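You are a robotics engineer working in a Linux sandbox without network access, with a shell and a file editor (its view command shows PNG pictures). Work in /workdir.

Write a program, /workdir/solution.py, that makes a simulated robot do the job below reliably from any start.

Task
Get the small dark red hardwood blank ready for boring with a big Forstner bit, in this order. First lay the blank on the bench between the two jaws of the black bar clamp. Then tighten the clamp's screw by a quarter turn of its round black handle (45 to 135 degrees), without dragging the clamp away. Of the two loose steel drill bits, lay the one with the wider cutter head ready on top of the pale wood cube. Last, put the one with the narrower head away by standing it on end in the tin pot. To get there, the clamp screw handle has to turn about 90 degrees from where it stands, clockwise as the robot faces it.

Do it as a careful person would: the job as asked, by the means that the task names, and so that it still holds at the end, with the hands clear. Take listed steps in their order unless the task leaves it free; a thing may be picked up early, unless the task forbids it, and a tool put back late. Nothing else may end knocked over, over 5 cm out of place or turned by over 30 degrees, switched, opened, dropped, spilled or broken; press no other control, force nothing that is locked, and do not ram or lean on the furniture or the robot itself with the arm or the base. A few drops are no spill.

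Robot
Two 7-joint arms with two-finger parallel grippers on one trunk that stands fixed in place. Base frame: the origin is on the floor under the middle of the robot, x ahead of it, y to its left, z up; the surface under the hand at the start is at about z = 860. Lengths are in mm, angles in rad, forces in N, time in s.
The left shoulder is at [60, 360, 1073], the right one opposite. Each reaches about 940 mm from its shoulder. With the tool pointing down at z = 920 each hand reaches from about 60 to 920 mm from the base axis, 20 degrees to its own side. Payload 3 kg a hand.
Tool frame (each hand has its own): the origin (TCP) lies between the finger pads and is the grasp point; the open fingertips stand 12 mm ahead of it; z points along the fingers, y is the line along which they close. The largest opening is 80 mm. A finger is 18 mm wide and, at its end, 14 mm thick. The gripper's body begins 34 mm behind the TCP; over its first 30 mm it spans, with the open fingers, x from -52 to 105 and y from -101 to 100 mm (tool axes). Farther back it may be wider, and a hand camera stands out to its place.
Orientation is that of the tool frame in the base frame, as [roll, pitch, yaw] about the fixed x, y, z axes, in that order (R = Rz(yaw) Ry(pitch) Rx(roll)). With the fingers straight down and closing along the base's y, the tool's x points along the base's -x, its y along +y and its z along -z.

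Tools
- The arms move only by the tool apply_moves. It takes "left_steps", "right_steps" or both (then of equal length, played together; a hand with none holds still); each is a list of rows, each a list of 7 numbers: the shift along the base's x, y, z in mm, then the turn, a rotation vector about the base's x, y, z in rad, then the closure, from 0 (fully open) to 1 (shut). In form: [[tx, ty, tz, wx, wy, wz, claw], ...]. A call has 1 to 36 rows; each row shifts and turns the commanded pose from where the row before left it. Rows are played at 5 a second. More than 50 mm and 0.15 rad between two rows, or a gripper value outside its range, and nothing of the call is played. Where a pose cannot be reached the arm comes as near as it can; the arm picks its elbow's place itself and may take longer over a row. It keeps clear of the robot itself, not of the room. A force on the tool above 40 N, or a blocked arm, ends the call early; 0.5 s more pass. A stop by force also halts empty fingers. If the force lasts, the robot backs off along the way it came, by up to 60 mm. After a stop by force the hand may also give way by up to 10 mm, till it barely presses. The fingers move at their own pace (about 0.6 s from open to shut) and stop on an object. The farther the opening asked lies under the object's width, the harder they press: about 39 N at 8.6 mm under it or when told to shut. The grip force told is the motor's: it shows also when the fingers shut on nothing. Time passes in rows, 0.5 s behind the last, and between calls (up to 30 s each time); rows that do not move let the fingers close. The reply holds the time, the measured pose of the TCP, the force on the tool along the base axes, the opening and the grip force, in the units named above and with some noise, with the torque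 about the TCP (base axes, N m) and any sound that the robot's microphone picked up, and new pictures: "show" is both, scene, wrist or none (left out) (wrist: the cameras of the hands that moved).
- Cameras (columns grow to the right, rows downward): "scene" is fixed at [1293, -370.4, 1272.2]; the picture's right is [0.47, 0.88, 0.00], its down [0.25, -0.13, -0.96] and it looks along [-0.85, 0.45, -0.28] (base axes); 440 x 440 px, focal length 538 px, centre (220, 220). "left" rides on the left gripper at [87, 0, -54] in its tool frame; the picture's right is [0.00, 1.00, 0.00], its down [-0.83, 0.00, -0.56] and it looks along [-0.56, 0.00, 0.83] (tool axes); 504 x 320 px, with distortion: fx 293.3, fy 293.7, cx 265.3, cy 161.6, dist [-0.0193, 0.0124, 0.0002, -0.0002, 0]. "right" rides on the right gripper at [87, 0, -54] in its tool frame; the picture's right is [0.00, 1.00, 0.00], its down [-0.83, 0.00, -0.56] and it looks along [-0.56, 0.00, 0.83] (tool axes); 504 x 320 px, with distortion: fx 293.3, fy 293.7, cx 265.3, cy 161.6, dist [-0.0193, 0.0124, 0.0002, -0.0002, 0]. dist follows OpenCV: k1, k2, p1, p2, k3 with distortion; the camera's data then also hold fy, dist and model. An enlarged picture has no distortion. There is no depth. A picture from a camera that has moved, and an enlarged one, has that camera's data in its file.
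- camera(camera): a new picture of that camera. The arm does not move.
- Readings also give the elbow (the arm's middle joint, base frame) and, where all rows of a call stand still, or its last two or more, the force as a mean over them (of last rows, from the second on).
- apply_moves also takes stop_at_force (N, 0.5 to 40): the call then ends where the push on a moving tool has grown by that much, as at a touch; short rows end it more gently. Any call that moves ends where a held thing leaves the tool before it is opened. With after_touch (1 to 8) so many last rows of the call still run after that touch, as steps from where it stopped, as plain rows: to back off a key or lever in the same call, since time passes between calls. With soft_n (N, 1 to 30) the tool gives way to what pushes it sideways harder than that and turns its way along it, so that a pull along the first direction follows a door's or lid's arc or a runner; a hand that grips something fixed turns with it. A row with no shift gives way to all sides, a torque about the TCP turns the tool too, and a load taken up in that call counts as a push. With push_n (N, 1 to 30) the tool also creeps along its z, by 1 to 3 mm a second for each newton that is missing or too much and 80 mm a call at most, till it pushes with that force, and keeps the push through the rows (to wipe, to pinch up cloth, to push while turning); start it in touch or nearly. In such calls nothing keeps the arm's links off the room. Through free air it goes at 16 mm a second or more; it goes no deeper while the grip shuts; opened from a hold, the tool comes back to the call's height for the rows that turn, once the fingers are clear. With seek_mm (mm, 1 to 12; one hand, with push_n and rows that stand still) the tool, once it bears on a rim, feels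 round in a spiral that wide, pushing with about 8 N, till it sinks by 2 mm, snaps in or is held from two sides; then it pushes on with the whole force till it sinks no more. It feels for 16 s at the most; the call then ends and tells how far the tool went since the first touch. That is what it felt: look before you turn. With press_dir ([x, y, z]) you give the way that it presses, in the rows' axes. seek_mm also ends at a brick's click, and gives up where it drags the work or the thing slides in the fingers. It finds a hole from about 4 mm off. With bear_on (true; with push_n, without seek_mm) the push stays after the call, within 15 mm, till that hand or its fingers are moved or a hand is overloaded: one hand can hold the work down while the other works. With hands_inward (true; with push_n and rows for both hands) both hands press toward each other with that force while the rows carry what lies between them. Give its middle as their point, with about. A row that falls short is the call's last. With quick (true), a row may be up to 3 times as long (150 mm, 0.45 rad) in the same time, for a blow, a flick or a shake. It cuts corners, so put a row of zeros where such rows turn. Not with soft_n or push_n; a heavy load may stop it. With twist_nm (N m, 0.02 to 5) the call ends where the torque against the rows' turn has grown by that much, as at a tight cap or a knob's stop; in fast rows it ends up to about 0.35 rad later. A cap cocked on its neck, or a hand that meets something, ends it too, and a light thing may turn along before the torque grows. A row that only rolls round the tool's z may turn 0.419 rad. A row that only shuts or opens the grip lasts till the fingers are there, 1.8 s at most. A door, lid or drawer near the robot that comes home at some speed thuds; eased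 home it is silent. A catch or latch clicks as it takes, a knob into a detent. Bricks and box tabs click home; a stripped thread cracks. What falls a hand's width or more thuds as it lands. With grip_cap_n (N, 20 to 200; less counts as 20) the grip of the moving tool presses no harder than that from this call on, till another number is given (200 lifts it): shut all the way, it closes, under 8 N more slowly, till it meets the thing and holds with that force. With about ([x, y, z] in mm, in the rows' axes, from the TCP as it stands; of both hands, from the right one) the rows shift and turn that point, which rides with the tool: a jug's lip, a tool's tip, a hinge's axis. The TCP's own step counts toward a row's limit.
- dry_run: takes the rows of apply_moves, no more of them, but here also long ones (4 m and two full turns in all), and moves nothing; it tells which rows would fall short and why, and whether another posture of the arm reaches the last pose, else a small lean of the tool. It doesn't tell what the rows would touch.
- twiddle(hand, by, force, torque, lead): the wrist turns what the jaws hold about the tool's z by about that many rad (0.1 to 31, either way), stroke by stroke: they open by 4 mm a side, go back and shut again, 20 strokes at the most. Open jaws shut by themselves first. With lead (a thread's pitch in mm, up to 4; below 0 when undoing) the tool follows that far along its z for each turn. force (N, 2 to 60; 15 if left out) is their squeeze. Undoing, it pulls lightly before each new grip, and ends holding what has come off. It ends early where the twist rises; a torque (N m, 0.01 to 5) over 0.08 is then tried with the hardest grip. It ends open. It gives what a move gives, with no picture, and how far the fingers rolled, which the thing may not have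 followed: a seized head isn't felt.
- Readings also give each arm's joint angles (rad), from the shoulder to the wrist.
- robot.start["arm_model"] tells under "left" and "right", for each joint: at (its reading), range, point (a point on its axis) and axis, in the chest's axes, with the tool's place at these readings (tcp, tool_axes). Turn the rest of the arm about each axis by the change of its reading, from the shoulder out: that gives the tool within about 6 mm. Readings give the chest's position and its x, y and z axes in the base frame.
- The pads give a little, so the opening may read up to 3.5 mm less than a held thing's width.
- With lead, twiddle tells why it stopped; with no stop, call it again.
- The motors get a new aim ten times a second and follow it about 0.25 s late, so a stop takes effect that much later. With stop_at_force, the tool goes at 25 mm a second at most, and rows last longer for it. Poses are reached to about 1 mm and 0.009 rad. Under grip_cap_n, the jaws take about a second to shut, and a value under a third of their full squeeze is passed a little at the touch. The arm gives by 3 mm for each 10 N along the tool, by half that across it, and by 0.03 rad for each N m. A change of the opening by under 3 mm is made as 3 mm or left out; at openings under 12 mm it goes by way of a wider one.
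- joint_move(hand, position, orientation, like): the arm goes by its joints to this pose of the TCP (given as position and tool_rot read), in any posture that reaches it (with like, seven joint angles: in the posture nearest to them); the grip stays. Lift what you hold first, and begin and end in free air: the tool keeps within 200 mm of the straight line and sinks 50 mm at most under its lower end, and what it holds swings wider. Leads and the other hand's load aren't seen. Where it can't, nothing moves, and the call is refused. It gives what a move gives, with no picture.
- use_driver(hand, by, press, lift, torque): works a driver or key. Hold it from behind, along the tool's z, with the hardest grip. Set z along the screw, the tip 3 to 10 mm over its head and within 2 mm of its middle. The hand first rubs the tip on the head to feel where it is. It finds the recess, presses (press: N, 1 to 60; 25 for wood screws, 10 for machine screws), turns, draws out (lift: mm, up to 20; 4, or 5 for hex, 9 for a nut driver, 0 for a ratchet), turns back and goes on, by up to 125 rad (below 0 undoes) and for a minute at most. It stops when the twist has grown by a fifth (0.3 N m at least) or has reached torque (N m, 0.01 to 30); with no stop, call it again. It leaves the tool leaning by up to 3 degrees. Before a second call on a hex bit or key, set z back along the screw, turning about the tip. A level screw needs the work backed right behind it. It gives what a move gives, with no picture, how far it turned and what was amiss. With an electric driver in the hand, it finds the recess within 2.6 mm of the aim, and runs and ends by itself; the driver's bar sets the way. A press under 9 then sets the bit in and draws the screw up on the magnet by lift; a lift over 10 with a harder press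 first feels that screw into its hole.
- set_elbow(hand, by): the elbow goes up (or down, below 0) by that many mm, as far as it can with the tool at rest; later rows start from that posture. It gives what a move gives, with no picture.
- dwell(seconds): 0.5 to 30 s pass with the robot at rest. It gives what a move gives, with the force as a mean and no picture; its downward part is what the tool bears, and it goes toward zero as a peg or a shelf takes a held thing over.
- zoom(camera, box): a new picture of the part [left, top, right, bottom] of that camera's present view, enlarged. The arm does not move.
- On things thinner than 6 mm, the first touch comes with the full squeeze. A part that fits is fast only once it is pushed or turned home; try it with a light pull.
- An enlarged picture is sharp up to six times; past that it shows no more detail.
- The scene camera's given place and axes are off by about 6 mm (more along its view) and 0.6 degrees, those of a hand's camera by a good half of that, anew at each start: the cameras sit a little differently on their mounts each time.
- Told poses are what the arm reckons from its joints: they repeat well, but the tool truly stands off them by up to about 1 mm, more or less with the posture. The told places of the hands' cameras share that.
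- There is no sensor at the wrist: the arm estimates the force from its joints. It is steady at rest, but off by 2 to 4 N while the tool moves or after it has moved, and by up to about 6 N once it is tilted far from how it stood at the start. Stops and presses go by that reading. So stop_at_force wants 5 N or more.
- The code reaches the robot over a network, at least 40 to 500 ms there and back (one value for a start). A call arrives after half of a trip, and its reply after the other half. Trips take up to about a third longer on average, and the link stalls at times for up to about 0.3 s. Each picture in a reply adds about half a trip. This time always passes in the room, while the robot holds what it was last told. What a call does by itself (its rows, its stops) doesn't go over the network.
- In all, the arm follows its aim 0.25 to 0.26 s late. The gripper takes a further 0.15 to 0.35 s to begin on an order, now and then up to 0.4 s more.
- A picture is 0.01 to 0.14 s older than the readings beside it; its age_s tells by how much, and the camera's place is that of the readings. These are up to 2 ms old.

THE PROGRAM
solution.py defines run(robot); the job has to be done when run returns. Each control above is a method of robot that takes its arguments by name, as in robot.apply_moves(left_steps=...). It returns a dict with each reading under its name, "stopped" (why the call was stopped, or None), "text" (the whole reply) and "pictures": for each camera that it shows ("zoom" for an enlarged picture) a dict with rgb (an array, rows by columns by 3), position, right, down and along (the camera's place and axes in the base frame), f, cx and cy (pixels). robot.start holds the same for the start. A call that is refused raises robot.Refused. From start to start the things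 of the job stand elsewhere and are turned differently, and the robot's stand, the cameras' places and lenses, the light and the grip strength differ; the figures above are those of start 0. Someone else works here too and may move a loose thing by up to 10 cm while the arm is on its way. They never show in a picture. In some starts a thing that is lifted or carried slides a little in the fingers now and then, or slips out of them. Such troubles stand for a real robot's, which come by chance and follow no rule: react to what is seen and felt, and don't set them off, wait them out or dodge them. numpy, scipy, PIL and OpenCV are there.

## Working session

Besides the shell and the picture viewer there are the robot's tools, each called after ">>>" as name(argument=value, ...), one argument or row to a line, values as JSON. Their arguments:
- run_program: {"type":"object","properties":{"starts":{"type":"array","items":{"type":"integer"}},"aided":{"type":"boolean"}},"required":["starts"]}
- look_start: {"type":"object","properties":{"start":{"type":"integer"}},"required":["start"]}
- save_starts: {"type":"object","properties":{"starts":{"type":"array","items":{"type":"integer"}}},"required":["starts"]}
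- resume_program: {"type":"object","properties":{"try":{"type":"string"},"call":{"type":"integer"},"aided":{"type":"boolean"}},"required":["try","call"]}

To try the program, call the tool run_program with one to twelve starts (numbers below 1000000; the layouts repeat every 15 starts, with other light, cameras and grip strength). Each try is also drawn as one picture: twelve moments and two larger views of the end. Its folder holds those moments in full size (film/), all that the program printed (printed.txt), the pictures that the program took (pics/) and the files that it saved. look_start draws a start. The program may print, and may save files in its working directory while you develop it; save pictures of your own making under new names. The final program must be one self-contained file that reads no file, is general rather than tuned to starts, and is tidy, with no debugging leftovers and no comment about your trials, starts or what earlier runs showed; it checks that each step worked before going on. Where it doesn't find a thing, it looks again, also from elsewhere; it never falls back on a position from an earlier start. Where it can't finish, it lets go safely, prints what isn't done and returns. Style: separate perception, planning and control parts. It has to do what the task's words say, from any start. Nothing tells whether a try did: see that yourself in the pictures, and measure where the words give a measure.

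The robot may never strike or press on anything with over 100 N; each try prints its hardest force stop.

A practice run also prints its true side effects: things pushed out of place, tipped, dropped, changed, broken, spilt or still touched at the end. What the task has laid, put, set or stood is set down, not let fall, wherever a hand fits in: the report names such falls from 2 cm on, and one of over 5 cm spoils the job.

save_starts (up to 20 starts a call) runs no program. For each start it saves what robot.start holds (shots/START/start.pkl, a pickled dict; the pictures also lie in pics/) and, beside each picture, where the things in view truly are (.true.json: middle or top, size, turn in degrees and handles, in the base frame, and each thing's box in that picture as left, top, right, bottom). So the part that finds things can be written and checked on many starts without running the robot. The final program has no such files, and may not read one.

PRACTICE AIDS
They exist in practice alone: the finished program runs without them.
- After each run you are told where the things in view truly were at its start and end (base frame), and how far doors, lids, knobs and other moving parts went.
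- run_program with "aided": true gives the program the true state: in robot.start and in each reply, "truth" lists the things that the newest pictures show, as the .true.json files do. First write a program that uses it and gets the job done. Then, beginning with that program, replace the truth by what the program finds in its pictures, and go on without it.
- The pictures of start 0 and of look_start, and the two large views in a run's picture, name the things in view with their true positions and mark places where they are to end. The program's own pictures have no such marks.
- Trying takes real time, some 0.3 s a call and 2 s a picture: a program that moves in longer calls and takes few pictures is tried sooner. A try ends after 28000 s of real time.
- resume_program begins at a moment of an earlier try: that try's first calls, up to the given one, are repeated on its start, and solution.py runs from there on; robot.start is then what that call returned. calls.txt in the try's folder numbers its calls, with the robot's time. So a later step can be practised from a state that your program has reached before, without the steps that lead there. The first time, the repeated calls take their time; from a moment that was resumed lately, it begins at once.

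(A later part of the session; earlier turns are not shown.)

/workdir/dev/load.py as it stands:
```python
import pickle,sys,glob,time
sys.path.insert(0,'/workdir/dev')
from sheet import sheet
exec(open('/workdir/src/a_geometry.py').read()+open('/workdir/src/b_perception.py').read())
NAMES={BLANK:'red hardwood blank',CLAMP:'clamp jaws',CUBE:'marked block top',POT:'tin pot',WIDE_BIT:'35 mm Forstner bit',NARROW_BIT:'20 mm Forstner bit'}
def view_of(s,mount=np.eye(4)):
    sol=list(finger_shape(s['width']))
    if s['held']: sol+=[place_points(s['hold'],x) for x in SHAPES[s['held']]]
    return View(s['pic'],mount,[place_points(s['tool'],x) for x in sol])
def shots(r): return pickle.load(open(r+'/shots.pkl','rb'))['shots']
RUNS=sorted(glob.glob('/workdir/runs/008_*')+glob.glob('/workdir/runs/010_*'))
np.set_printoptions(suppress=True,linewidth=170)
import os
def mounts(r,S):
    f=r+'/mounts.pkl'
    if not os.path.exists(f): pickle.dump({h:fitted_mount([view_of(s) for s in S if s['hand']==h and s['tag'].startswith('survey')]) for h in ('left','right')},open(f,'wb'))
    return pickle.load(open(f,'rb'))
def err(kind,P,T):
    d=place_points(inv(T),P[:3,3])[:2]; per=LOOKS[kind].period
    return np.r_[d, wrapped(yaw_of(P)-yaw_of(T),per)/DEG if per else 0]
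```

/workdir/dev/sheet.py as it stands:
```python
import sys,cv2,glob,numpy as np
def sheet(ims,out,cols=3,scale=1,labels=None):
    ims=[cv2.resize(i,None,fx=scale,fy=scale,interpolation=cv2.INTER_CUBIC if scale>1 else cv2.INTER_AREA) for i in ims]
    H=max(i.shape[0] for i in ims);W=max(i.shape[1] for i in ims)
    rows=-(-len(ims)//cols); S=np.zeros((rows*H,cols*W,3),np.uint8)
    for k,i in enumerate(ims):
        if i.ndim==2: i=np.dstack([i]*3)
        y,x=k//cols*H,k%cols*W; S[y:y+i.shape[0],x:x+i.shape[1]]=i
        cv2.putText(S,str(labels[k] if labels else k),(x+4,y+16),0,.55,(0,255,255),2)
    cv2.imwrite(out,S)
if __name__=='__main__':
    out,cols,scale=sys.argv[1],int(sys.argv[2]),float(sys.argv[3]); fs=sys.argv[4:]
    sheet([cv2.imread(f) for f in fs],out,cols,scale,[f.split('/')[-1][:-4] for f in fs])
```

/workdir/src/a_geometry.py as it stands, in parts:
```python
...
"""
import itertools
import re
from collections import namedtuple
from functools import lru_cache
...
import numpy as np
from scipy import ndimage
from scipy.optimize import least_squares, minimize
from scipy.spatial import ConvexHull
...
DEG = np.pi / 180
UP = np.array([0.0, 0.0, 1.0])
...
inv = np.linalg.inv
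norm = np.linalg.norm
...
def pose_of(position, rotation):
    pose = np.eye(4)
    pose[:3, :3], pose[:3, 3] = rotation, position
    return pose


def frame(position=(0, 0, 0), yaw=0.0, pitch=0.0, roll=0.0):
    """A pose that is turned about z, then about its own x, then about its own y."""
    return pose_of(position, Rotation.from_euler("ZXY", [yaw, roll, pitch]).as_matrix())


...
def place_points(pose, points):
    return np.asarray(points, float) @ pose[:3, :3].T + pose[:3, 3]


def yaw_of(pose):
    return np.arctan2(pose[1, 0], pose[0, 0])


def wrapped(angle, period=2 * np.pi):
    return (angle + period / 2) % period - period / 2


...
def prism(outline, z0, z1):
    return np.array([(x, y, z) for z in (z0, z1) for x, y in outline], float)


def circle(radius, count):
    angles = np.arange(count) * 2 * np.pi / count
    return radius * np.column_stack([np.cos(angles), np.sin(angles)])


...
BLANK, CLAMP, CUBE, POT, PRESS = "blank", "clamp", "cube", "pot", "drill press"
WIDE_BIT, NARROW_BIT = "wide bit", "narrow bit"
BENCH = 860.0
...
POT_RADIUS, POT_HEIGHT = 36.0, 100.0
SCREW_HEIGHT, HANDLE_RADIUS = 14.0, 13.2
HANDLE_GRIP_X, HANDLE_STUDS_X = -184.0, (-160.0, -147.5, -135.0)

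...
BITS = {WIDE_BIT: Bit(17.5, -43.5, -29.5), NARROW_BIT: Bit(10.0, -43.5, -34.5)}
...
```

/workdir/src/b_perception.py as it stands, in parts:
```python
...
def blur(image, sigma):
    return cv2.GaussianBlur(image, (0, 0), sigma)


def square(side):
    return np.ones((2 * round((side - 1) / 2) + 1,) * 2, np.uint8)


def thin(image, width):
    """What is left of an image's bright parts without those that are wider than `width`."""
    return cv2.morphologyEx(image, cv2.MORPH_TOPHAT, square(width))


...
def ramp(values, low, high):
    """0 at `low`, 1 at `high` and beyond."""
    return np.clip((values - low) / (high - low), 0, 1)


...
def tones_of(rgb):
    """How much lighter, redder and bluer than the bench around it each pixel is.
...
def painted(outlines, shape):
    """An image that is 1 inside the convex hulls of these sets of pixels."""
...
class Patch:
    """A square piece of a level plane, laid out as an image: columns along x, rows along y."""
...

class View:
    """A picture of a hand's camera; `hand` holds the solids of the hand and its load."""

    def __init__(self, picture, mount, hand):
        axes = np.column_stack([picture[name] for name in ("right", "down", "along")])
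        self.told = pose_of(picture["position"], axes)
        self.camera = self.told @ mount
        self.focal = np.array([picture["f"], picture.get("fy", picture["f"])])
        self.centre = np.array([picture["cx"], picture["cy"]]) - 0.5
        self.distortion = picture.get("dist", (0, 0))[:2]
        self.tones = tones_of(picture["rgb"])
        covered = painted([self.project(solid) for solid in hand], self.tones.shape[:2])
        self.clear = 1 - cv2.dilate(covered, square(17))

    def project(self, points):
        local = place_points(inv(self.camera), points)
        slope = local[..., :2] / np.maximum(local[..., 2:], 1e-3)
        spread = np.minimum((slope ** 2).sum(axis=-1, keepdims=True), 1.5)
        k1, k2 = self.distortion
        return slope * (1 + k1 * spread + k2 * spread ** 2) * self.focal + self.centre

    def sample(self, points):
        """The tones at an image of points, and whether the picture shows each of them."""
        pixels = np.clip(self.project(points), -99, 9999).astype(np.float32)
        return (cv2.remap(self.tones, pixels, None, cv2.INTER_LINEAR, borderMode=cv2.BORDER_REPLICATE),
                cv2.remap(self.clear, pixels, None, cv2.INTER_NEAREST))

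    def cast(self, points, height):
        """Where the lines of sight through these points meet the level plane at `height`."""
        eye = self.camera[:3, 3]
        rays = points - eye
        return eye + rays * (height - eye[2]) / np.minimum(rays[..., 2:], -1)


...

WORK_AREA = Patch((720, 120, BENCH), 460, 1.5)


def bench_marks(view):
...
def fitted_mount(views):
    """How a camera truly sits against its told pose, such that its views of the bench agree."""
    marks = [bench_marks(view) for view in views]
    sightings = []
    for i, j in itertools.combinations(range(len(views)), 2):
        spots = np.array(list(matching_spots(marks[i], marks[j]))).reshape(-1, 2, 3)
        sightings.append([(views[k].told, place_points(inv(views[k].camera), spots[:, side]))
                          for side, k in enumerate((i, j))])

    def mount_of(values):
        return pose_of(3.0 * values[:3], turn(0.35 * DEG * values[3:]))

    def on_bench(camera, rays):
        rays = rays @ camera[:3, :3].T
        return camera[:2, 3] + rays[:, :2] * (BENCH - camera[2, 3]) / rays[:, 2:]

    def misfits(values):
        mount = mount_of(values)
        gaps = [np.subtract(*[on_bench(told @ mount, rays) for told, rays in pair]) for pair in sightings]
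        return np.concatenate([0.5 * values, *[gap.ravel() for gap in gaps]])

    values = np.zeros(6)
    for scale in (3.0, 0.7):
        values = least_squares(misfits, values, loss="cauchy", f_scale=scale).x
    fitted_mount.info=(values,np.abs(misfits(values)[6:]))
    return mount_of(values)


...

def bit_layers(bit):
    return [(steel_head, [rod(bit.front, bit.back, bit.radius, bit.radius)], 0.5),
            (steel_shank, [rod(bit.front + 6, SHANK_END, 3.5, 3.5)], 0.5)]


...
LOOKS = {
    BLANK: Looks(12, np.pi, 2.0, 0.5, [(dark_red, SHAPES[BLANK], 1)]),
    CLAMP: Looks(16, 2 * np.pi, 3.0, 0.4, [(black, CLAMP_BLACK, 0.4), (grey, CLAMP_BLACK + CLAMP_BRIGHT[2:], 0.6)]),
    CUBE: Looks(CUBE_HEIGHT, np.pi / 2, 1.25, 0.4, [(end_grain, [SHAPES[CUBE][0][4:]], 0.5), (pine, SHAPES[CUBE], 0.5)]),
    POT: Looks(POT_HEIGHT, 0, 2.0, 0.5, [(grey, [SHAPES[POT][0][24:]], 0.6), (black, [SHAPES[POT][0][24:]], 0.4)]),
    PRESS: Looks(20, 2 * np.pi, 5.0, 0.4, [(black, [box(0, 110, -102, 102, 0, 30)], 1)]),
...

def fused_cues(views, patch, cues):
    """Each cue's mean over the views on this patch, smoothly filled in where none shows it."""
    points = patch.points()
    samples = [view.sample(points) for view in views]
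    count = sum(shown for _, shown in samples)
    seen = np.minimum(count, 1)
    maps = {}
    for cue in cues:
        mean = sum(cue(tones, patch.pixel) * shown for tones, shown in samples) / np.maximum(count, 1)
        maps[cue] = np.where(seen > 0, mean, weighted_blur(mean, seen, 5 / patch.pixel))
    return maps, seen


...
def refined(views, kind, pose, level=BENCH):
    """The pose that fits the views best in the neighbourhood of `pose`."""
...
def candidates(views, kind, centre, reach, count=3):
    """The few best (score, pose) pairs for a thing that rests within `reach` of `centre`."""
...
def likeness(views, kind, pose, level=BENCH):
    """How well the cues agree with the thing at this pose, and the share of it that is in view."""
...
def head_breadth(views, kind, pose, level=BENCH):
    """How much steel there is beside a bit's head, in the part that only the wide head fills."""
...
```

View /tmp/a.png

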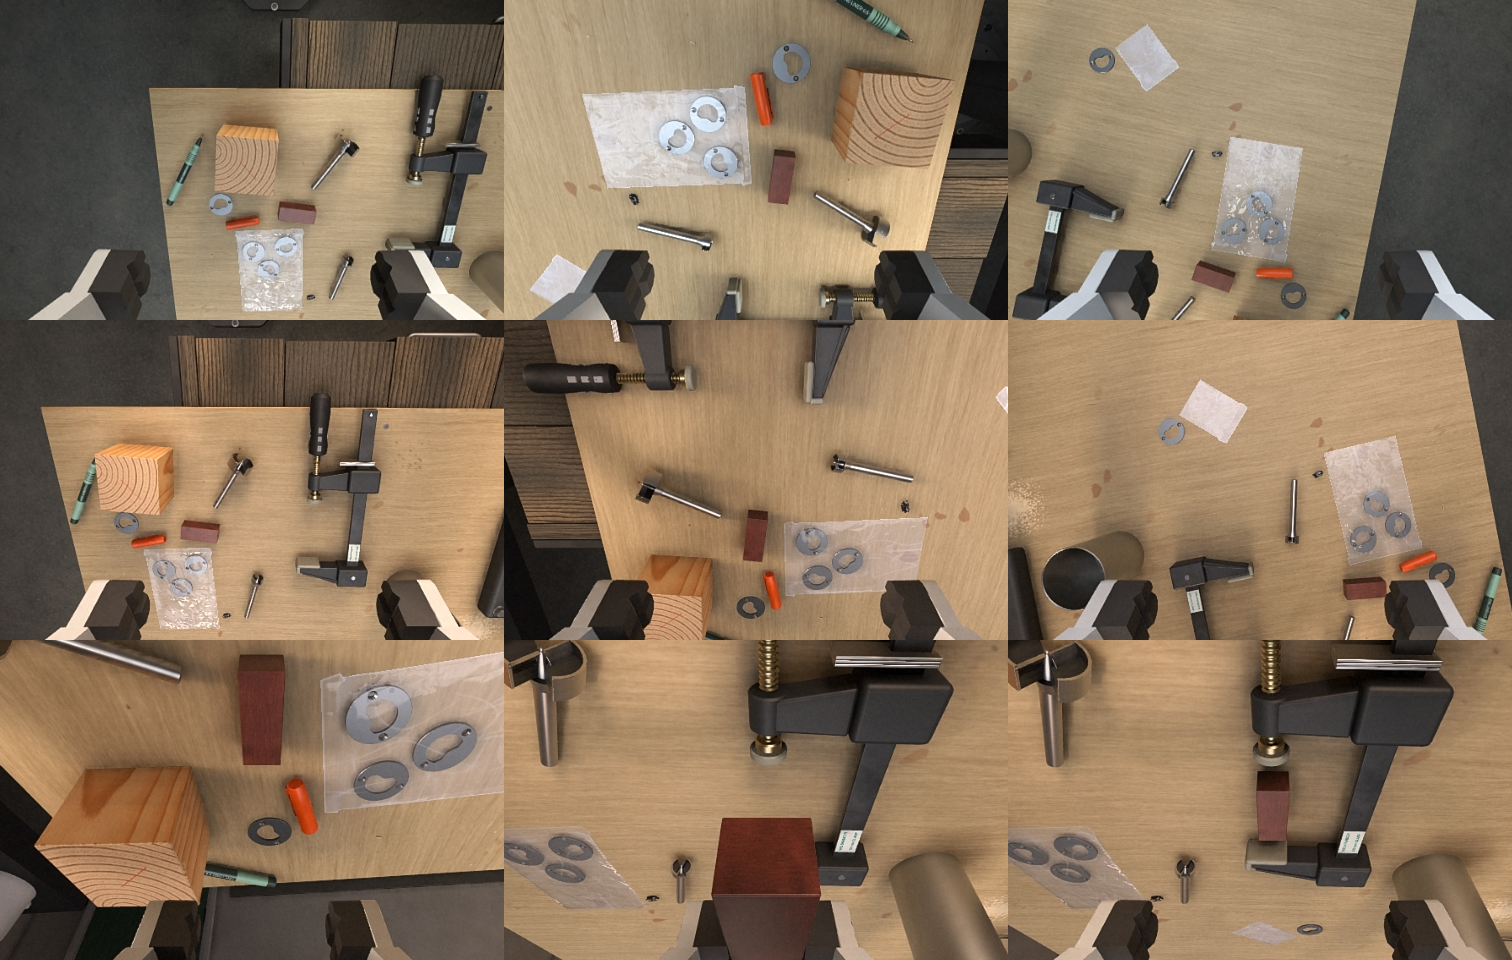

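View /tmp/b.png

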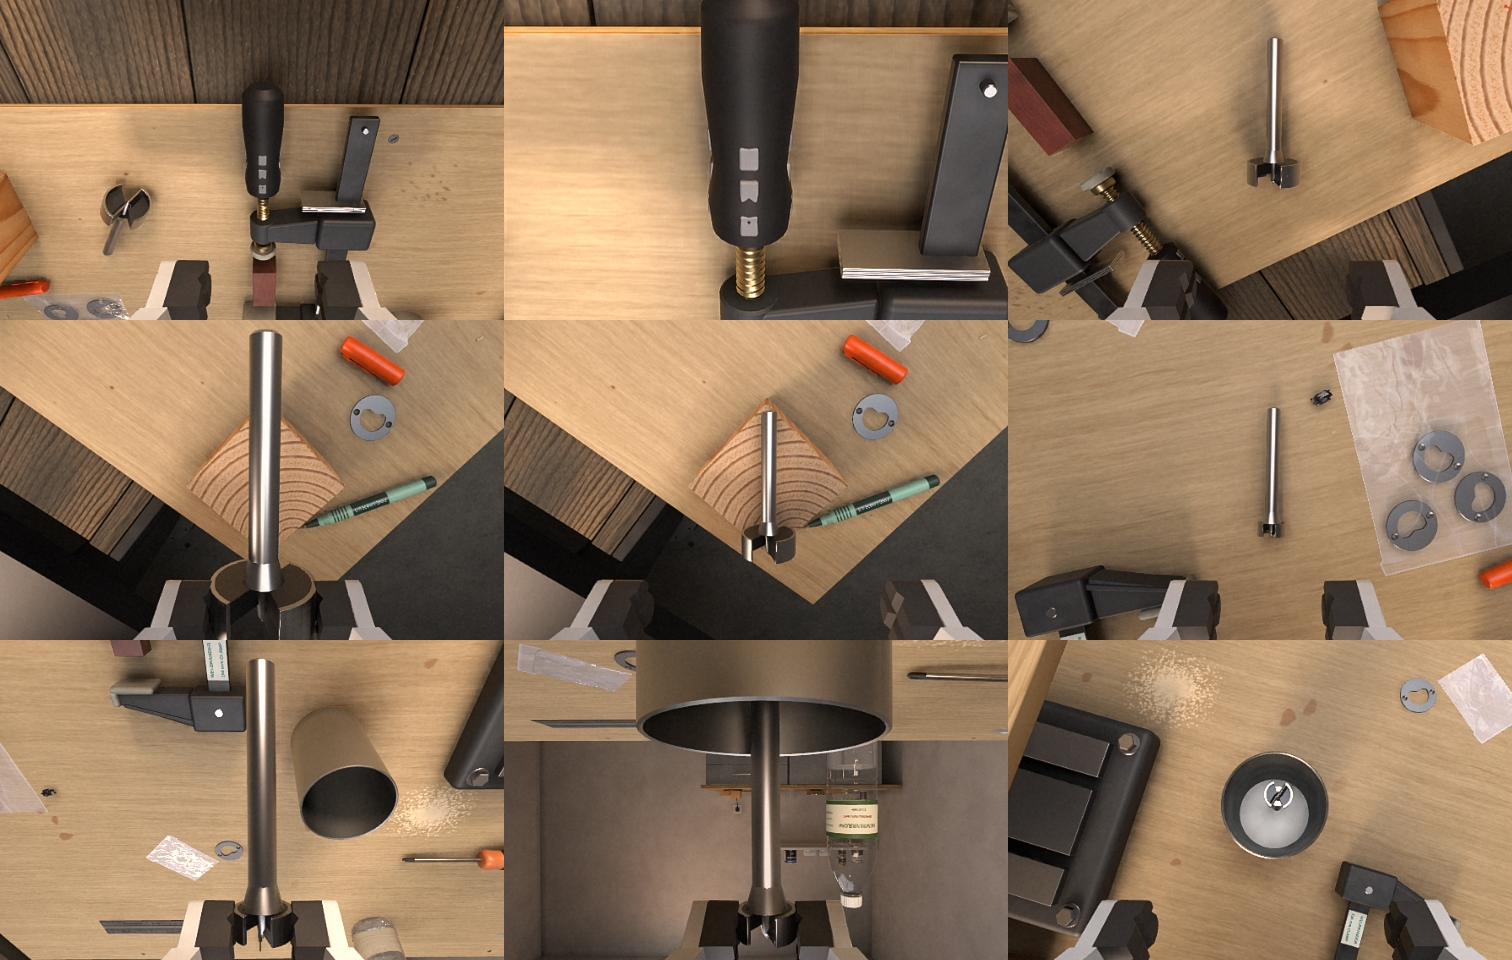

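```bash
cd /workdir; python3 - <<'E'
exec(open('dev/load.py').read())
for r in RUNS:
    S=shots(r); last={}; out=[]
    for i,s in enumerate(S):
        for n,t in s['truth'].items():
            c=np.array(t.get('centre',t.get('top')))
            if n in last and norm(c-last[n])>3 and n not in ('red hardwood blank','35 mm Forstner bit','20 mm Forstner bit'): out.append((i,n,(c-last[n]).tolist()))
            if n in last and norm(c-last[n])>3 and s['tag'].startswith(('survey','pick')) : out.append((i,n,(c-last[n]).tolist()))
            last[n]=c
    print(r[-8:],out,last['20 mm Forstner bit']-last['tin pot'],S[-1]['truth']['20 mm Forstner bit']['tilt'])
S=shots('runs/011_start4')
print([(s['tag'],s['tool'][:3,3].round()) for s in S])
print(S[-1]['truth'].keys())
st=pickle.load(open('shots/0/start.pkl','rb')); print(st['arm_model']['right'])
sheet([np.ascontiguousarray(s['pic']['rgb'][:,:,::-1]) for s in S],'/tmp/a.png',3,.8)
E
```

```text
_start11 [(1, 'opener plate', [10.0, -54.0, 0.0]), (1, 'opener plate', [10.0, -54.0, 0.0]), (3, 'opener plate', [-10.0, 54.0, 0.0]), (3, 'opener plate', [-10.0, 54.0, 0.0]), (6, 'opener plate', [-76.0, -104.0, -2.0]), (6, 'opener plate', [-76.0, -104.0, -2.0]), (8, 'opener plate', [122.0, 75.0, 2.0]), (11, 'opener plate', [-36.0, -25.0, 0.0]), (19, 'opener plate', [36.0, 25.0, 0.0]), (23, 'opener plate', [-36.0, -25.0, 0.0]), (23, 'opener plate', [-36.0, -25.0, 0.0]), (25, 'opener plate', [-10.0, 54.0, 0.0]), (27, 'opener plate', [207.0, 243.0, -2.0])] [ 7.  0. -1.] 180
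8_start4 [(2, 'opener plate', [86.0, 50.0, 2.0]), (2, 'opener plate', [86.0, 50.0, 2.0]), (4, 'opener plate', [36.0, 25.0, 0.0]), (4, 'opener plate', [36.0, 25.0, 0.0]), (5, 'opener plate', [161.0, 272.0, -2.0]), (5, 'opener plate', [161.0, 272.0, -2.0]), (6, 'opener plate', [-283.0, -347.0, 0.0]), (6, 'opener plate', [-283.0, -347.0, 0.0]), (8, 'opener plate', [122.0, 75.0, 2.0]), (11, 'opener plate', [-36.0, -25.0, 0.0]), (16, 'clamp jaws', [1.0, 3.0, 0.0]), (16, 'swivel pad', [1.0, 3.0, 0.0]), (16, 'sliding jaw', [1.0, 3.0, 0.0]), (19, 'opener plate', [36.0, 25.0, 0.0]), (23, 'opener plate', [-36.0, -25.0, 0.0]), (23, 'opener plate', [-36.0, -25.0, 0.0]), (25, 'opener plate', [-10.0, 54.0, 0.0]), (27, 'opener plate', [207.0, 243.0, -2.0])] [-5.  2. -3.] 156
8_start7 [(3, 'opener plate', [76.0, 104.0, 2.0]), (3, 'opener plate', [76.0, 104.0, 2.0]), (4, 'opener plate', [10.0, -54.0, 0.0]), (4, 'opener plate', [10.0, -54.0, 0.0]), (5, 'opener plate', [36.0, 25.0, 0.0]), (5, 'opener plate', [36.0, 25.0, 0.0]), (6, 'opener plate', [-122.0, -75.0, -2.0]), (6, 'opener plate', [-122.0, -75.0, -2.0]), (8, 'opener plate', [283.0, 347.0, 0.0]), (11, 'opener plate', [-197.0, -297.0, 2.0]), (14, 'clamp jaws', [-1.0, 3.0, 0.0]), (14, 'clamp release tab', [-1.0, 3.0, 0.0]), (16, 'clamp jaws', [-1.0, 3.0, 0.0]), (16, 'bar clamp', [-1.0, 3.0, 0.0]), (19, 'opener plate', [36.0, 25.0, 0.0]), (23, 'opener plate', [-36.0, -25.0, 0.0]), (23, 'opener plate', [-36.0, -25.0, 0.0]), (25, 'opener plate', [-86.0, -50.0, -2.0]), (28, 'opener plate', [283.0, 347.0, 0.0])] [-6.  3. -2.] 157
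_start16 [(3, 'opener plate', [76.0, 104.0, 2.0]), (3, 'opener plate', [76.0, 104.0, 2.0]), (4, 'opener plate', [10.0, -54.0, 0.0]), (4, 'opener plate', [10.0, -54.0, 0.0]), (5, 'opener plate', [36.0, 25.0, 0.0]), (5, 'opener plate', [36.0, 25.0, 0.0]), (6, 'opener plate', [-122.0, -75.0, -2.0]), (6, 'opener plate', [-122.0, -75.0, -2.0]), (8, 'opener plate', [122.0, 75.0, 2.0]), (11, 'opener plate', [-36.0, -25.0, 0.0]), (19, 'opener plate', [36.0, 25.0, 0.0]), (23, 'opener plate', [-36.0, -25.0, 0.0]), (23, 'opener plate', [-36.0, -25.0, 0.0]), (25, 'opener plate', [197.0, 297.0, -2.0])] [ 5. -9. -1.] 180
_start17 [(1, 'opener plate', [46.0, -29.0, 0.0]), (1, 'opener plate', [46.0, -29.0, 0.0]), (2, 'opener plate', [-122.0, -75.0, -2.0]), (2, 'opener plate', [-122.0, -75.0, -2.0]), (3, 'opener plate', [86.0, 50.0, 2.0]), (3, 'opener plate', [86.0, 50.0, 2.0]), (4, 'opener plate', [36.0, 25.0, 0.0]), (4, 'opener plate', [36.0, 25.0, 0.0]), (5, 'opener plate', [161.0, 272.0, -2.0]), (5, 'opener plate', [161.0, 272.0, -2.0]), (6, 'opener plate', [-161.0, -272.0, 2.0]), (6, 'opener plate', [-161.0, -272.0, 2.0]), (8, 'opener plate', [-36.0, -25.0, 0.0]), (19, 'opener plate', [36.0, 25.0, 0.0]), (23, 'opener plate', [-36.0, -25.0, 0.0]), (23, 'opener plate', [-36.0, -25.0, 0.0]), (25, 'opener plate', [197.0, 297.0, -2.0])] [ 8. -1. -1.] 180
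_start19 [(1, 'opener plate', [-76.0, -104.0, -2.0]), (1, 'opener plate', [-76.0, -104.0, -2.0]), (2, 'opener plate', [86.0, 50.0, 2.0]), (2, 'opener plate', [86.0, 50.0, 2.0]), (4, 'opener plate', [36.0, 25.0, 0.0]), (4, 'opener plate', [36.0, 25.0, 0.0]), (5, 'opener plate', [-46.0, 29.0, 0.0]), (5, 'opener plate', [-46.0, 29.0, 0.0]), (6, 'opener plate', [-76.0, -104.0, -2.0]), (6, 'opener plate', [-76.0, -104.0, -2.0]), (8, 'opener plate', [122.0, 75.0, 2.0]), (11, 'opener plate', [-122.0, -75.0, -2.0]), (17, 'opener plate', [86.0, 50.0, 2.0]), (17, 'opener plate', [86.0, 50.0, 2.0]), (19, 'opener plate', [36.0, 25.0, 0.0]), (23, 'opener plate', [-36.0, -25.0, 0.0]), (23, 'opener plate', [-36.0, -25.0, 0.0]), (25, 'opener plate', [197.0, 297.0, -2.0])] [17. -1.  0.] 173
_start21 [(1, 'opener plate', [-76.0, -104.0, -2.0]), (1, 'opener plate', [-76.0, -104.0, -2.0]), (2, 'opener plate', [76.0, 104.0, 2.0]), (2, 'opener plate', [76.0, 104.0, 2.0]), (3, 'opener plate', [10.0, -54.0, 0.0]), (3, 'opener plate', [10.0, -54.0, 0.0]), (6, 'opener plate', [36.0, 25.0, 0.0]), (6, 'opener plate', [36.0, 25.0, 0.0]), (11, 'opener plate', [-36.0, -25.0, 0.0]), (19, 'opener plate', [36.0, 25.0, 0.0]), (23, 'opener plate', [-36.0, -25.0, 0.0]), (23, 'opener plate', [-36.0, -25.0, 0.0]), (25, 'opener plate', [197.0, 297.0, -2.0])] [ 7. -1. -1.] 180
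_start23 [(1, 'opener plate', [-76.0, -104.0, -2.0]), (1, 'opener plate', [-76.0, -104.0, -2.0]), (2, 'opener plate', [86.0, 50.0, 2.0]), (2, 'opener plate', [86.0, 50.0, 2.0]), (4, 'opener plate', [36.0, 25.0, 0.0]), (4, 'opener plate', [36.0, 25.0, 0.0]), (5, 'opener plate', [161.0, 272.0, -2.0]), (5, 'opener plate', [161.0, 272.0, -2.0]), (6, 'opener plate', [-197.0, -297.0, 2.0]), (6, 'opener plate', [-197.0, -297.0, 2.0]), (8, 'opener plate', [197.0, 297.0, -2.0]), (11, 'opener plate', [-207.0, -243.0, 2.0]), (17, 'opener plate', [10.0, -54.0, 0.0]), (17, 'opener plate', [10.0, -54.0, 0.0]), (19, 'opener plate', [36.0, 25.0, 0.0]), (23, 'opener plate', [-36.0, -25.0, 0.0]), (23, 'opener plate', [-36.0, -25.0, 0.0]), (25, 'opener plate', [-10.0, 54.0, 0.0]), (27, 'opener plate', [207.0, 243.0, -2.0])] [ 7. -4. -1.] 180Traceback (most recent call last):
  File "<stdin>", line 12, in <module>
KeyError: 'tool'
```

View /tmp/a.png

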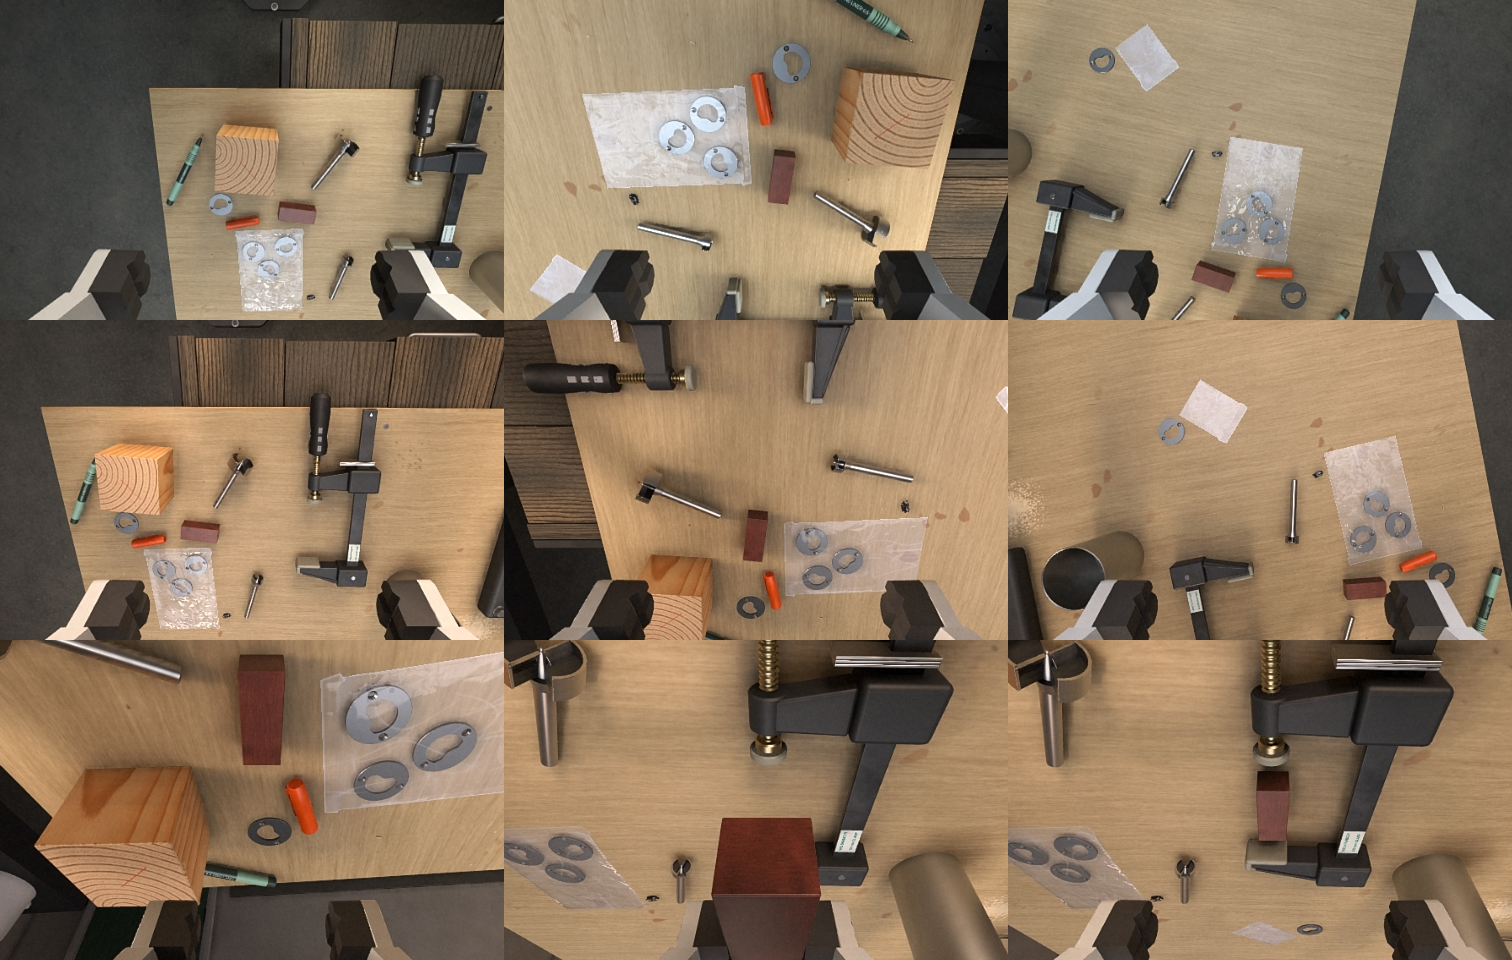

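```bash
cd /workdir; python3 - <<'E'
exec(open('dev/load.py').read())
d=pickle.load(open('runs/011_start4/shots.pkl','rb')); print(type(d)); S=d['shots'] if isinstance(d,dict) else d
print([list(s.keys()) for s in S][:1], [(s.get('tag'),np.round(s['pic']['position']),np.round(s['pic']['along'],2),s['pic']['rgb'].shape) for s in S])
st=pickle.load(open('shots/0/start.pkl','rb')); print(st['arm_model']['right'])
sheet([np.ascontiguousarray(s['pic']['rgb'][:,:,::-1]) for s in S],'/tmp/a.png',3,.8)
E
```

```text
<class 'dict'>
[['tag', 'hand', 'pic', 'truth', 'seen', 'tool', 'q', 'width', 'held', 'hold', 'things']] [('press0', array([ 435.,  207., 1262.]), array([ 0.35,  0.45, -0.82]), (320, 504, 3)), ('press1', array([ 690.,  135., 1187.]), array([ 0.  ,  0.69, -0.72]), (320, 504, 3)), ('press2', array([ 691.,  130., 1114.]), array([ 0.  ,  0.96, -0.27]), (320, 504, 3)), ('scene', array([1231., -518., 1314.]), array([-0.68,  0.67, -0.31]), (440, 440, 3))]
{'at': [0.20001, 0.02618, 0.08517, 1.72124, -0.00192, 1.39312, 0.28711], 'range': [[-2.86234, 2.86234], [-1.72788, 1.72788], [-2.86234, 2.86234], [0.10472, 3.03687], [-2.86234, 2.86234], [-0.57596, 3.12414], [-3.64774, 2.07694]], 'point': [[60.0, -360.0, 0.0], [60.0, -360.0, 0.0], [68.1, -358.4, 315.9], [147.3, -335.1, 313.7], [523.9, -224.7, 327.5], [523.9, -224.7, 327.5], [608.5, -199.9, 220.6]], 'axis': [[0.0, 0.0, 1.0], [-0.1987, 0.9801, 0.0], [0.0257, 0.0052, 0.9997], [-0.2814, 0.9596, 0.0022], [0.9446, 0.2774, -0.1756], [-0.2817, 0.9595, 0.0003], [0.0011, 0.0006, -1.0]], 'slides': [False, False, False, False, False, False, False], 'tcp': [608.6, -199.8, 120.6], 'tool_axes': [[-1.0, 0.0015, -0.0011], [0.0015, 1.0, 0.0006], [0.0011, 0.0006, -1.0]]}
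```

View /tmp/a.png

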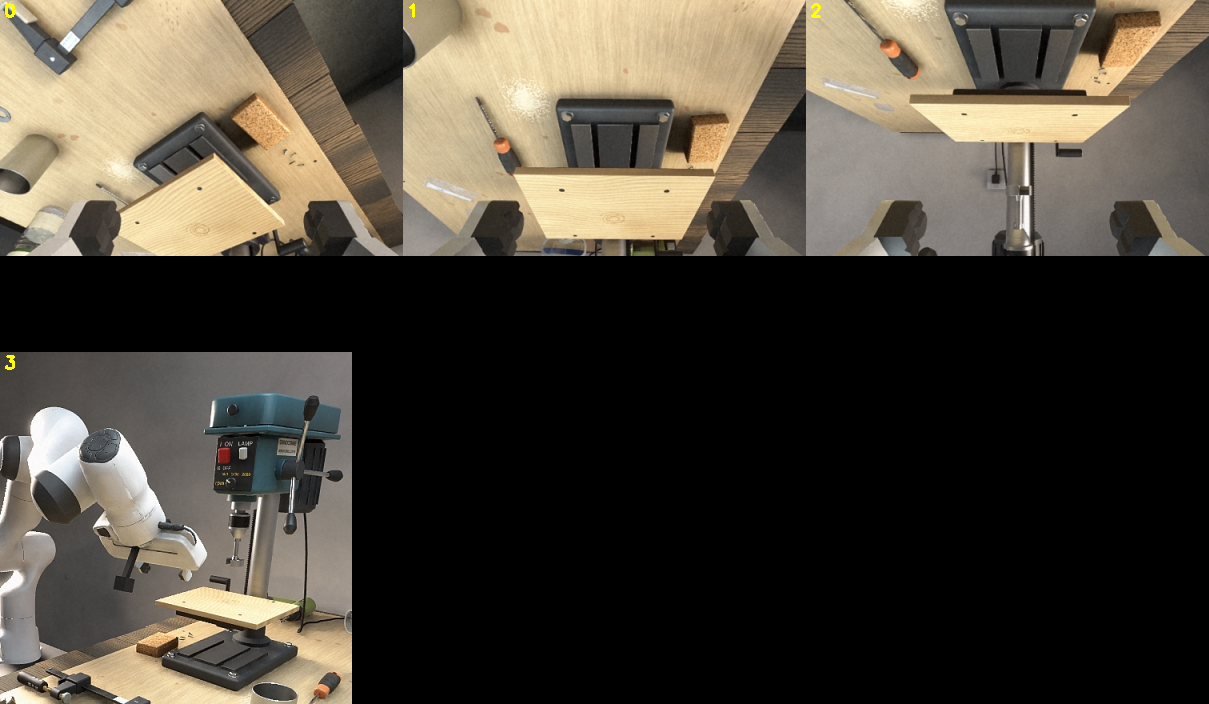

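```bash
cd /workdir; python3 - <<'E'
import re
p='src/b_perception.py'; s=open(p).read()
s=s.replace("    fitted_mount.info=(values,np.abs(misfits(values)[6:]))\n","")
old=s[s.index('class View:'):s.index('    def project(self, points):')]
new='''class View:
    """A picture of a hand's camera; `hand` holds the solids of the hand and its load."""

    def __init__(self, picture, mount, hand):
        axes = np.column_stack([picture[name] for name in ("right", "down", "along")])
        self.told = pose_of(picture["position"], axes)
        self.camera = self.told @ mount
        self.focal = np.array([picture["f"], picture.get("fy", picture["f"])])
        self.centre = np.array([picture["cx"], picture["cy"]]) - 0.5
        self.distortion = picture.get("dist", (0, 0))[:2]
        self.tones = tones_of(picture["rgb"])
        self.clear = self.outside(hand, 8)

    def outside(self, solids, margin):
        """An image that is 1 at more than `margin` pixels from these solids."""
        ahead = [solid for solid in solids if place_points(inv(self.camera), solid)[:, 2].min() > 0]
        covered = painted([self.project(solid) for solid in ahead], self.tones.shape[:2])
        return 1 - cv2.dilate(covered, square(2 * margin + 1))

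    def without(self, solids):
        """This view with the places of these solids blanked out."""
        view = copy.copy(self)
        view.clear = self.clear * self.outside(solids, 3)
        return view

'''
s=s.replace(old,new)
s=s.rstrip('\n')+'''


def best_fit(views, kind, guesses, level=BENCH):
    """The thing's pose, if the views show it near one of the guessed poses; else None."""
    best, least = None, LOOKS[kind].least
    for guess in guesses:
        pose = refined(views, kind, guess, level)
        agreement, share = likeness(views, kind, pose, level)
        if agreement < least or share < LEAST_SHARE:
            continue
        if kind not in BITS or (head_breadth(views, kind, pose, level) > 0.13) == (kind == WIDE_BIT):
            best, least = pose, agreement
    return best


def find(views, kind, centre, reach):
    """The pose of a thing that rests within `reach` of the point `centre`, or None."""
    found = list(candidates(views, kind, centre, reach))
    return best_fit(views, kind, [pose for score, pose in found if score > found[0][0] / 2], centre[2])


def clutter_in(views):
    """How unlike the bare bench each place of the work area looks, and whether it is in view."""
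    maps, seen = fused_cues(views, CLUTTER_AREA, [unlike_bench])
    return maps[unlike_bench], seen


def stud_angle(view, clamp):
    """The turn of the clamp's handle by its four rows of studs, and how clearly they show."""
    angles = np.arange(-58, 59, 2) * DEG

    def lightness(first, last):
        points = [[(x, -HANDLE_RADIUS * np.sin(a), SCREW_HEIGHT + HANDLE_RADIUS * np.cos(a)) for a in angles]
                  for x in np.arange(first, last)]
        return view.sample(place_points(clamp, points))[0][..., 0].mean(axis=0)

    profile = lightness(*HANDLE_STUDS_X) - lightness(*HANDLE_PLAIN_X)
    turns = np.arange(90) * DEG
    combs = np.exp(-(wrapped(angles - turns[:, None], np.pi / 2) / (14 * DEG)) ** 2)
    fits = np.array([np.corrcoef(comb, profile)[0, 1] for comb in combs])
    return turns[np.argmax(fits)], fits.max()


def mouth_offset(view, pot):
    """How far the dark mouth of the pot is from where it should be; infinite if none shows."""
    shifts = Patch((0, 0, 0), 24, 2.0).points().reshape(-1, 1, 3)
    (inner, seen_inner), (outer, seen_outer) = (
        view.sample(place_points(pot, prism(circle(POT_RADIUS + side, 48), 0, POT_HEIGHT)[48:] + shifts))
        for side in (-3.5, 1.5))
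    seen = seen_inner * seen_outer
    contrasts = (np.clip(outer - inner, -0.5, 0.5)[..., 0] * seen).sum(axis=1) / (seen.sum(axis=1) + 5)
    mouth_offset.info = contrasts.max(), shifts[np.argmax(contrasts)][0]
    return norm(shifts[np.argmax(contrasts)]) if contrasts.max() > 0.2 else np.inf


def detail_in_pot(view, pot):
    """The area of fine light and dark detail in the pot's mouth; the bare inside has none."""
    patch = Patch(pot[:3, 3] + UP * POT_HEIGHT, POT_RADIUS + 5, 0.5)
    tones, shown = view.sample(patch.points())
    inside = norm(patch.points() - patch.centre, axis=2) < POT_RADIUS - 4
    light = blur(tones[..., 0], 1)
    detail = np.minimum(*[blur(thin(sign * light, 12), 3) for sign in (1, -1)])
    return (ramp(detail, 0.05, 0.15) * inside * shown).sum() * patch.pixel ** 2
'''
s=s.replace('''def bit_layers(bit):''','''def unlike_bench(tones, pixel):
    return ramp(norm(tones / np.float32([1.0, 0.3, 0.5]), axis=-1), 0.35, 1.2)


def bit_layers(bit):''')
s=s.replace('''def fused_cues(views''','''LEAST_SHARE = 0.35


def fused_cues(views''').replace('}\n\n\nLEAST_SHARE','}\nLEAST_SHARE')
s=s.replace("WORK_AREA = Patch((720, 120, BENCH), 460, 1.5)\n","WORK_AREA = Patch((720, 120, BENCH), 460, 1.5)\nCLUTTER_AREA = Patch(WORK_AREA.centre + 6 * UP, 460, 2.0)\n")
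open(p,'w').write(s)
p='src/a_geometry.py'; s=open(p).read()
s=s.replace("import itertools\nimport re\n","import copy\nimport itertools\n").replace("least_squares, minimize","least_squares").replace("from scipy import ndimage\n","")
s=s.replace("HANDLE_GRIP_X, HANDLE_STUDS_X = -184.0, (-160.0, -147.5, -135.0)","HANDLE_GRIP_X, HANDLE_PLAIN_X, HANDLE_STUDS_X = -184.0, (-185, -168), (-164, -131)")
open(p,'w').write(s)
E
cat > dev/t5.py <<'E'
exec(open('dev/load.py').read())
for r in RUNS:
    S=shots(r); M=mounts(r,S); V=lambda i: view_of(S[i],M[S[i]['hand']])
    K=refined([V(11)],CLAMP,S[11]['things'][CLAMP])
    out=[]
    for i in range(11,17):
        a,c=stud_angle(V(i),K@inv(S[11]['things'][CLAMP])@S[i]['things'][CLAMP]); out.append('%5.1f(%.2f)'%(wrapped(a/DEG-S[i]['truth']['clamp screw handle']['now'],90),c))
    P=refined([V(25)],POT,S[25]['things'][POT]); mouth_offset(V(27),P); i1=mouth_offset.info; mouth_offset(V(27),P@frame((60,30,0))); i2=mouth_offset.info
    P2=refined([V(28)],POT,S[28]['things'][POT])
    emp=[round(detail_in_pot(V(i),refined([V(i)],POT,P))) for i in (2,4,5,23,25) if likeness([V(i)],POT,P)[1]>.8]
    print(r[-7:],*out,'| mouth %.2f'%i1[0],i1[1][:2],'%.2f'%i2[0],'| full',round(detail_in_pot(V(28),P2)),'empty',emp)
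S=shots('runs/011_start4')
for i in range(3):
    t=time.time(); v=[view_of(S[i])]
    for sc,P in candidates(v,PRESS,WORK_AREA.centre,460):
        Q=refined(v,PRESS,P); print(i,round(sc,2),Q[:2,3].round(),round(yaw_of(Q)/DEG),np.round(likeness(v,PRESS,Q),2))
    print(time.time()-t)
E
python3 dev/t5.py
```

```text
start11   2.0(0.88)   1.0(0.85)   3.8(0.82)   8.7(0.93)  -0.4(0.91)   8.8(0.81) | mouth 0.27 [10. -2.] 0.12 | full 162 empty [1, 0]
_start4   4.0(0.82)   4.0(0.80)   3.2(0.88)   6.9(0.85)   7.3(0.71)  -1.4(0.78) | mouth 0.20 [-24.   4.] 0.09 | full 252 empty [0, 0]
_start7  -1.0(0.87)  -1.0(0.85)  11.6(0.68)  -0.5(0.92)   3.6(0.90)   5.2(0.77) | mouth 0.26 [-10.   6.] 0.18 | full 145 empty [0, 0]
start16  -3.0(0.86)  -3.0(0.87)   2.1(0.50)  -4.1(0.84)  -3.6(0.92)  -3.6(0.85) | mouth 0.44 [2. 0.] 0.16 | full 228 empty [0, 0]
start17  -2.0(0.87)  -2.0(0.83)   2.0(0.74)  -0.3(0.88)   0.9(0.93)  -1.1(0.80) | mouth 0.19 [-14.  -6.] 0.12 | full 163 empty [0]
start19   2.0(0.92)   0.0(0.85)   5.4(0.78)  12.1(0.93)   1.8(0.92)  -0.1(0.79) | mouth 0.29 [-4.  2.] 0.11 | full 322 empty [0, 0]
start21  -2.0(0.84)  -2.0(0.86)   5.7(0.81)   2.5(0.91)   2.1(0.90)  -0.3(0.81) | mouth 0.20 [ -8. -14.] 0.15 | full 155 empty [0]
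start23   2.0(0.94)   1.0(0.86)  -2.0(0.74)  -3.1(0.91)  -3.4(0.92)  -1.7(0.80) | mouth 0.23 [-10. -10.] 0.07 | full 102 empty [0, 4, 0]
0 0.51 [693. 493.] -90 [0.48 1.  ]
0 0.51 [693. 383.] 90 [0.47 1.  ]
0 0.42 [591. 486.] 0 [0.3 1. ]
0.90875244140625
1 0.53 [685. 421.] 89 [0.63 1.  ]
1 0.53 [699. 530.] -92 [0.63 1.  ]
1 0.47 [685. 393.] 90 [0.54 1.  ]
1.2916913032531738
2 0.49 [682. 498.] 89 [0.61 1.  ]
2 0.44 [784. 501.] -180 [0.53 1.  ]
2 0.44 [596. 503.] -1 [0.6 1. ]
1.3553657531738281
```

```bash
cd /workdir; cat > dev/t6.py <<'E'
exec(open('dev/load.py').read())
ims=[]
for r in RUNS:
    S=shots(r); M=mounts(r,S); V=lambda i: view_of(S[i],M[S[i]['hand']])
    P=refined([V(25)],POT,S[25]['things'][POT]); v=V(27)
    im=np.ascontiguousarray(S[27]['pic']['rgb'][:,:,::-1])
    for x,y in v.project(place_points(P,prism(circle(36,24),0,100)[24:])): cv2.circle(im,(int(x),int(y)),1,(0,255,0),-1)
    ims.append(im[:190]); print(np.round(place_points(inv(P),v.camera[:3,3])))
sheet(ims,'/tmp/a.png',3,1)
E
python3 dev/t6.py
```

```text
[ 86. -26. 108.]
[-76.  17. 105.]
[ 69. -23. 105.]
[ 86. -42. 124.]
[-89. -10. 117.]
[-83.  48. 122.]
[-64. -59. 115.]
[-79. -56. 118.]
```

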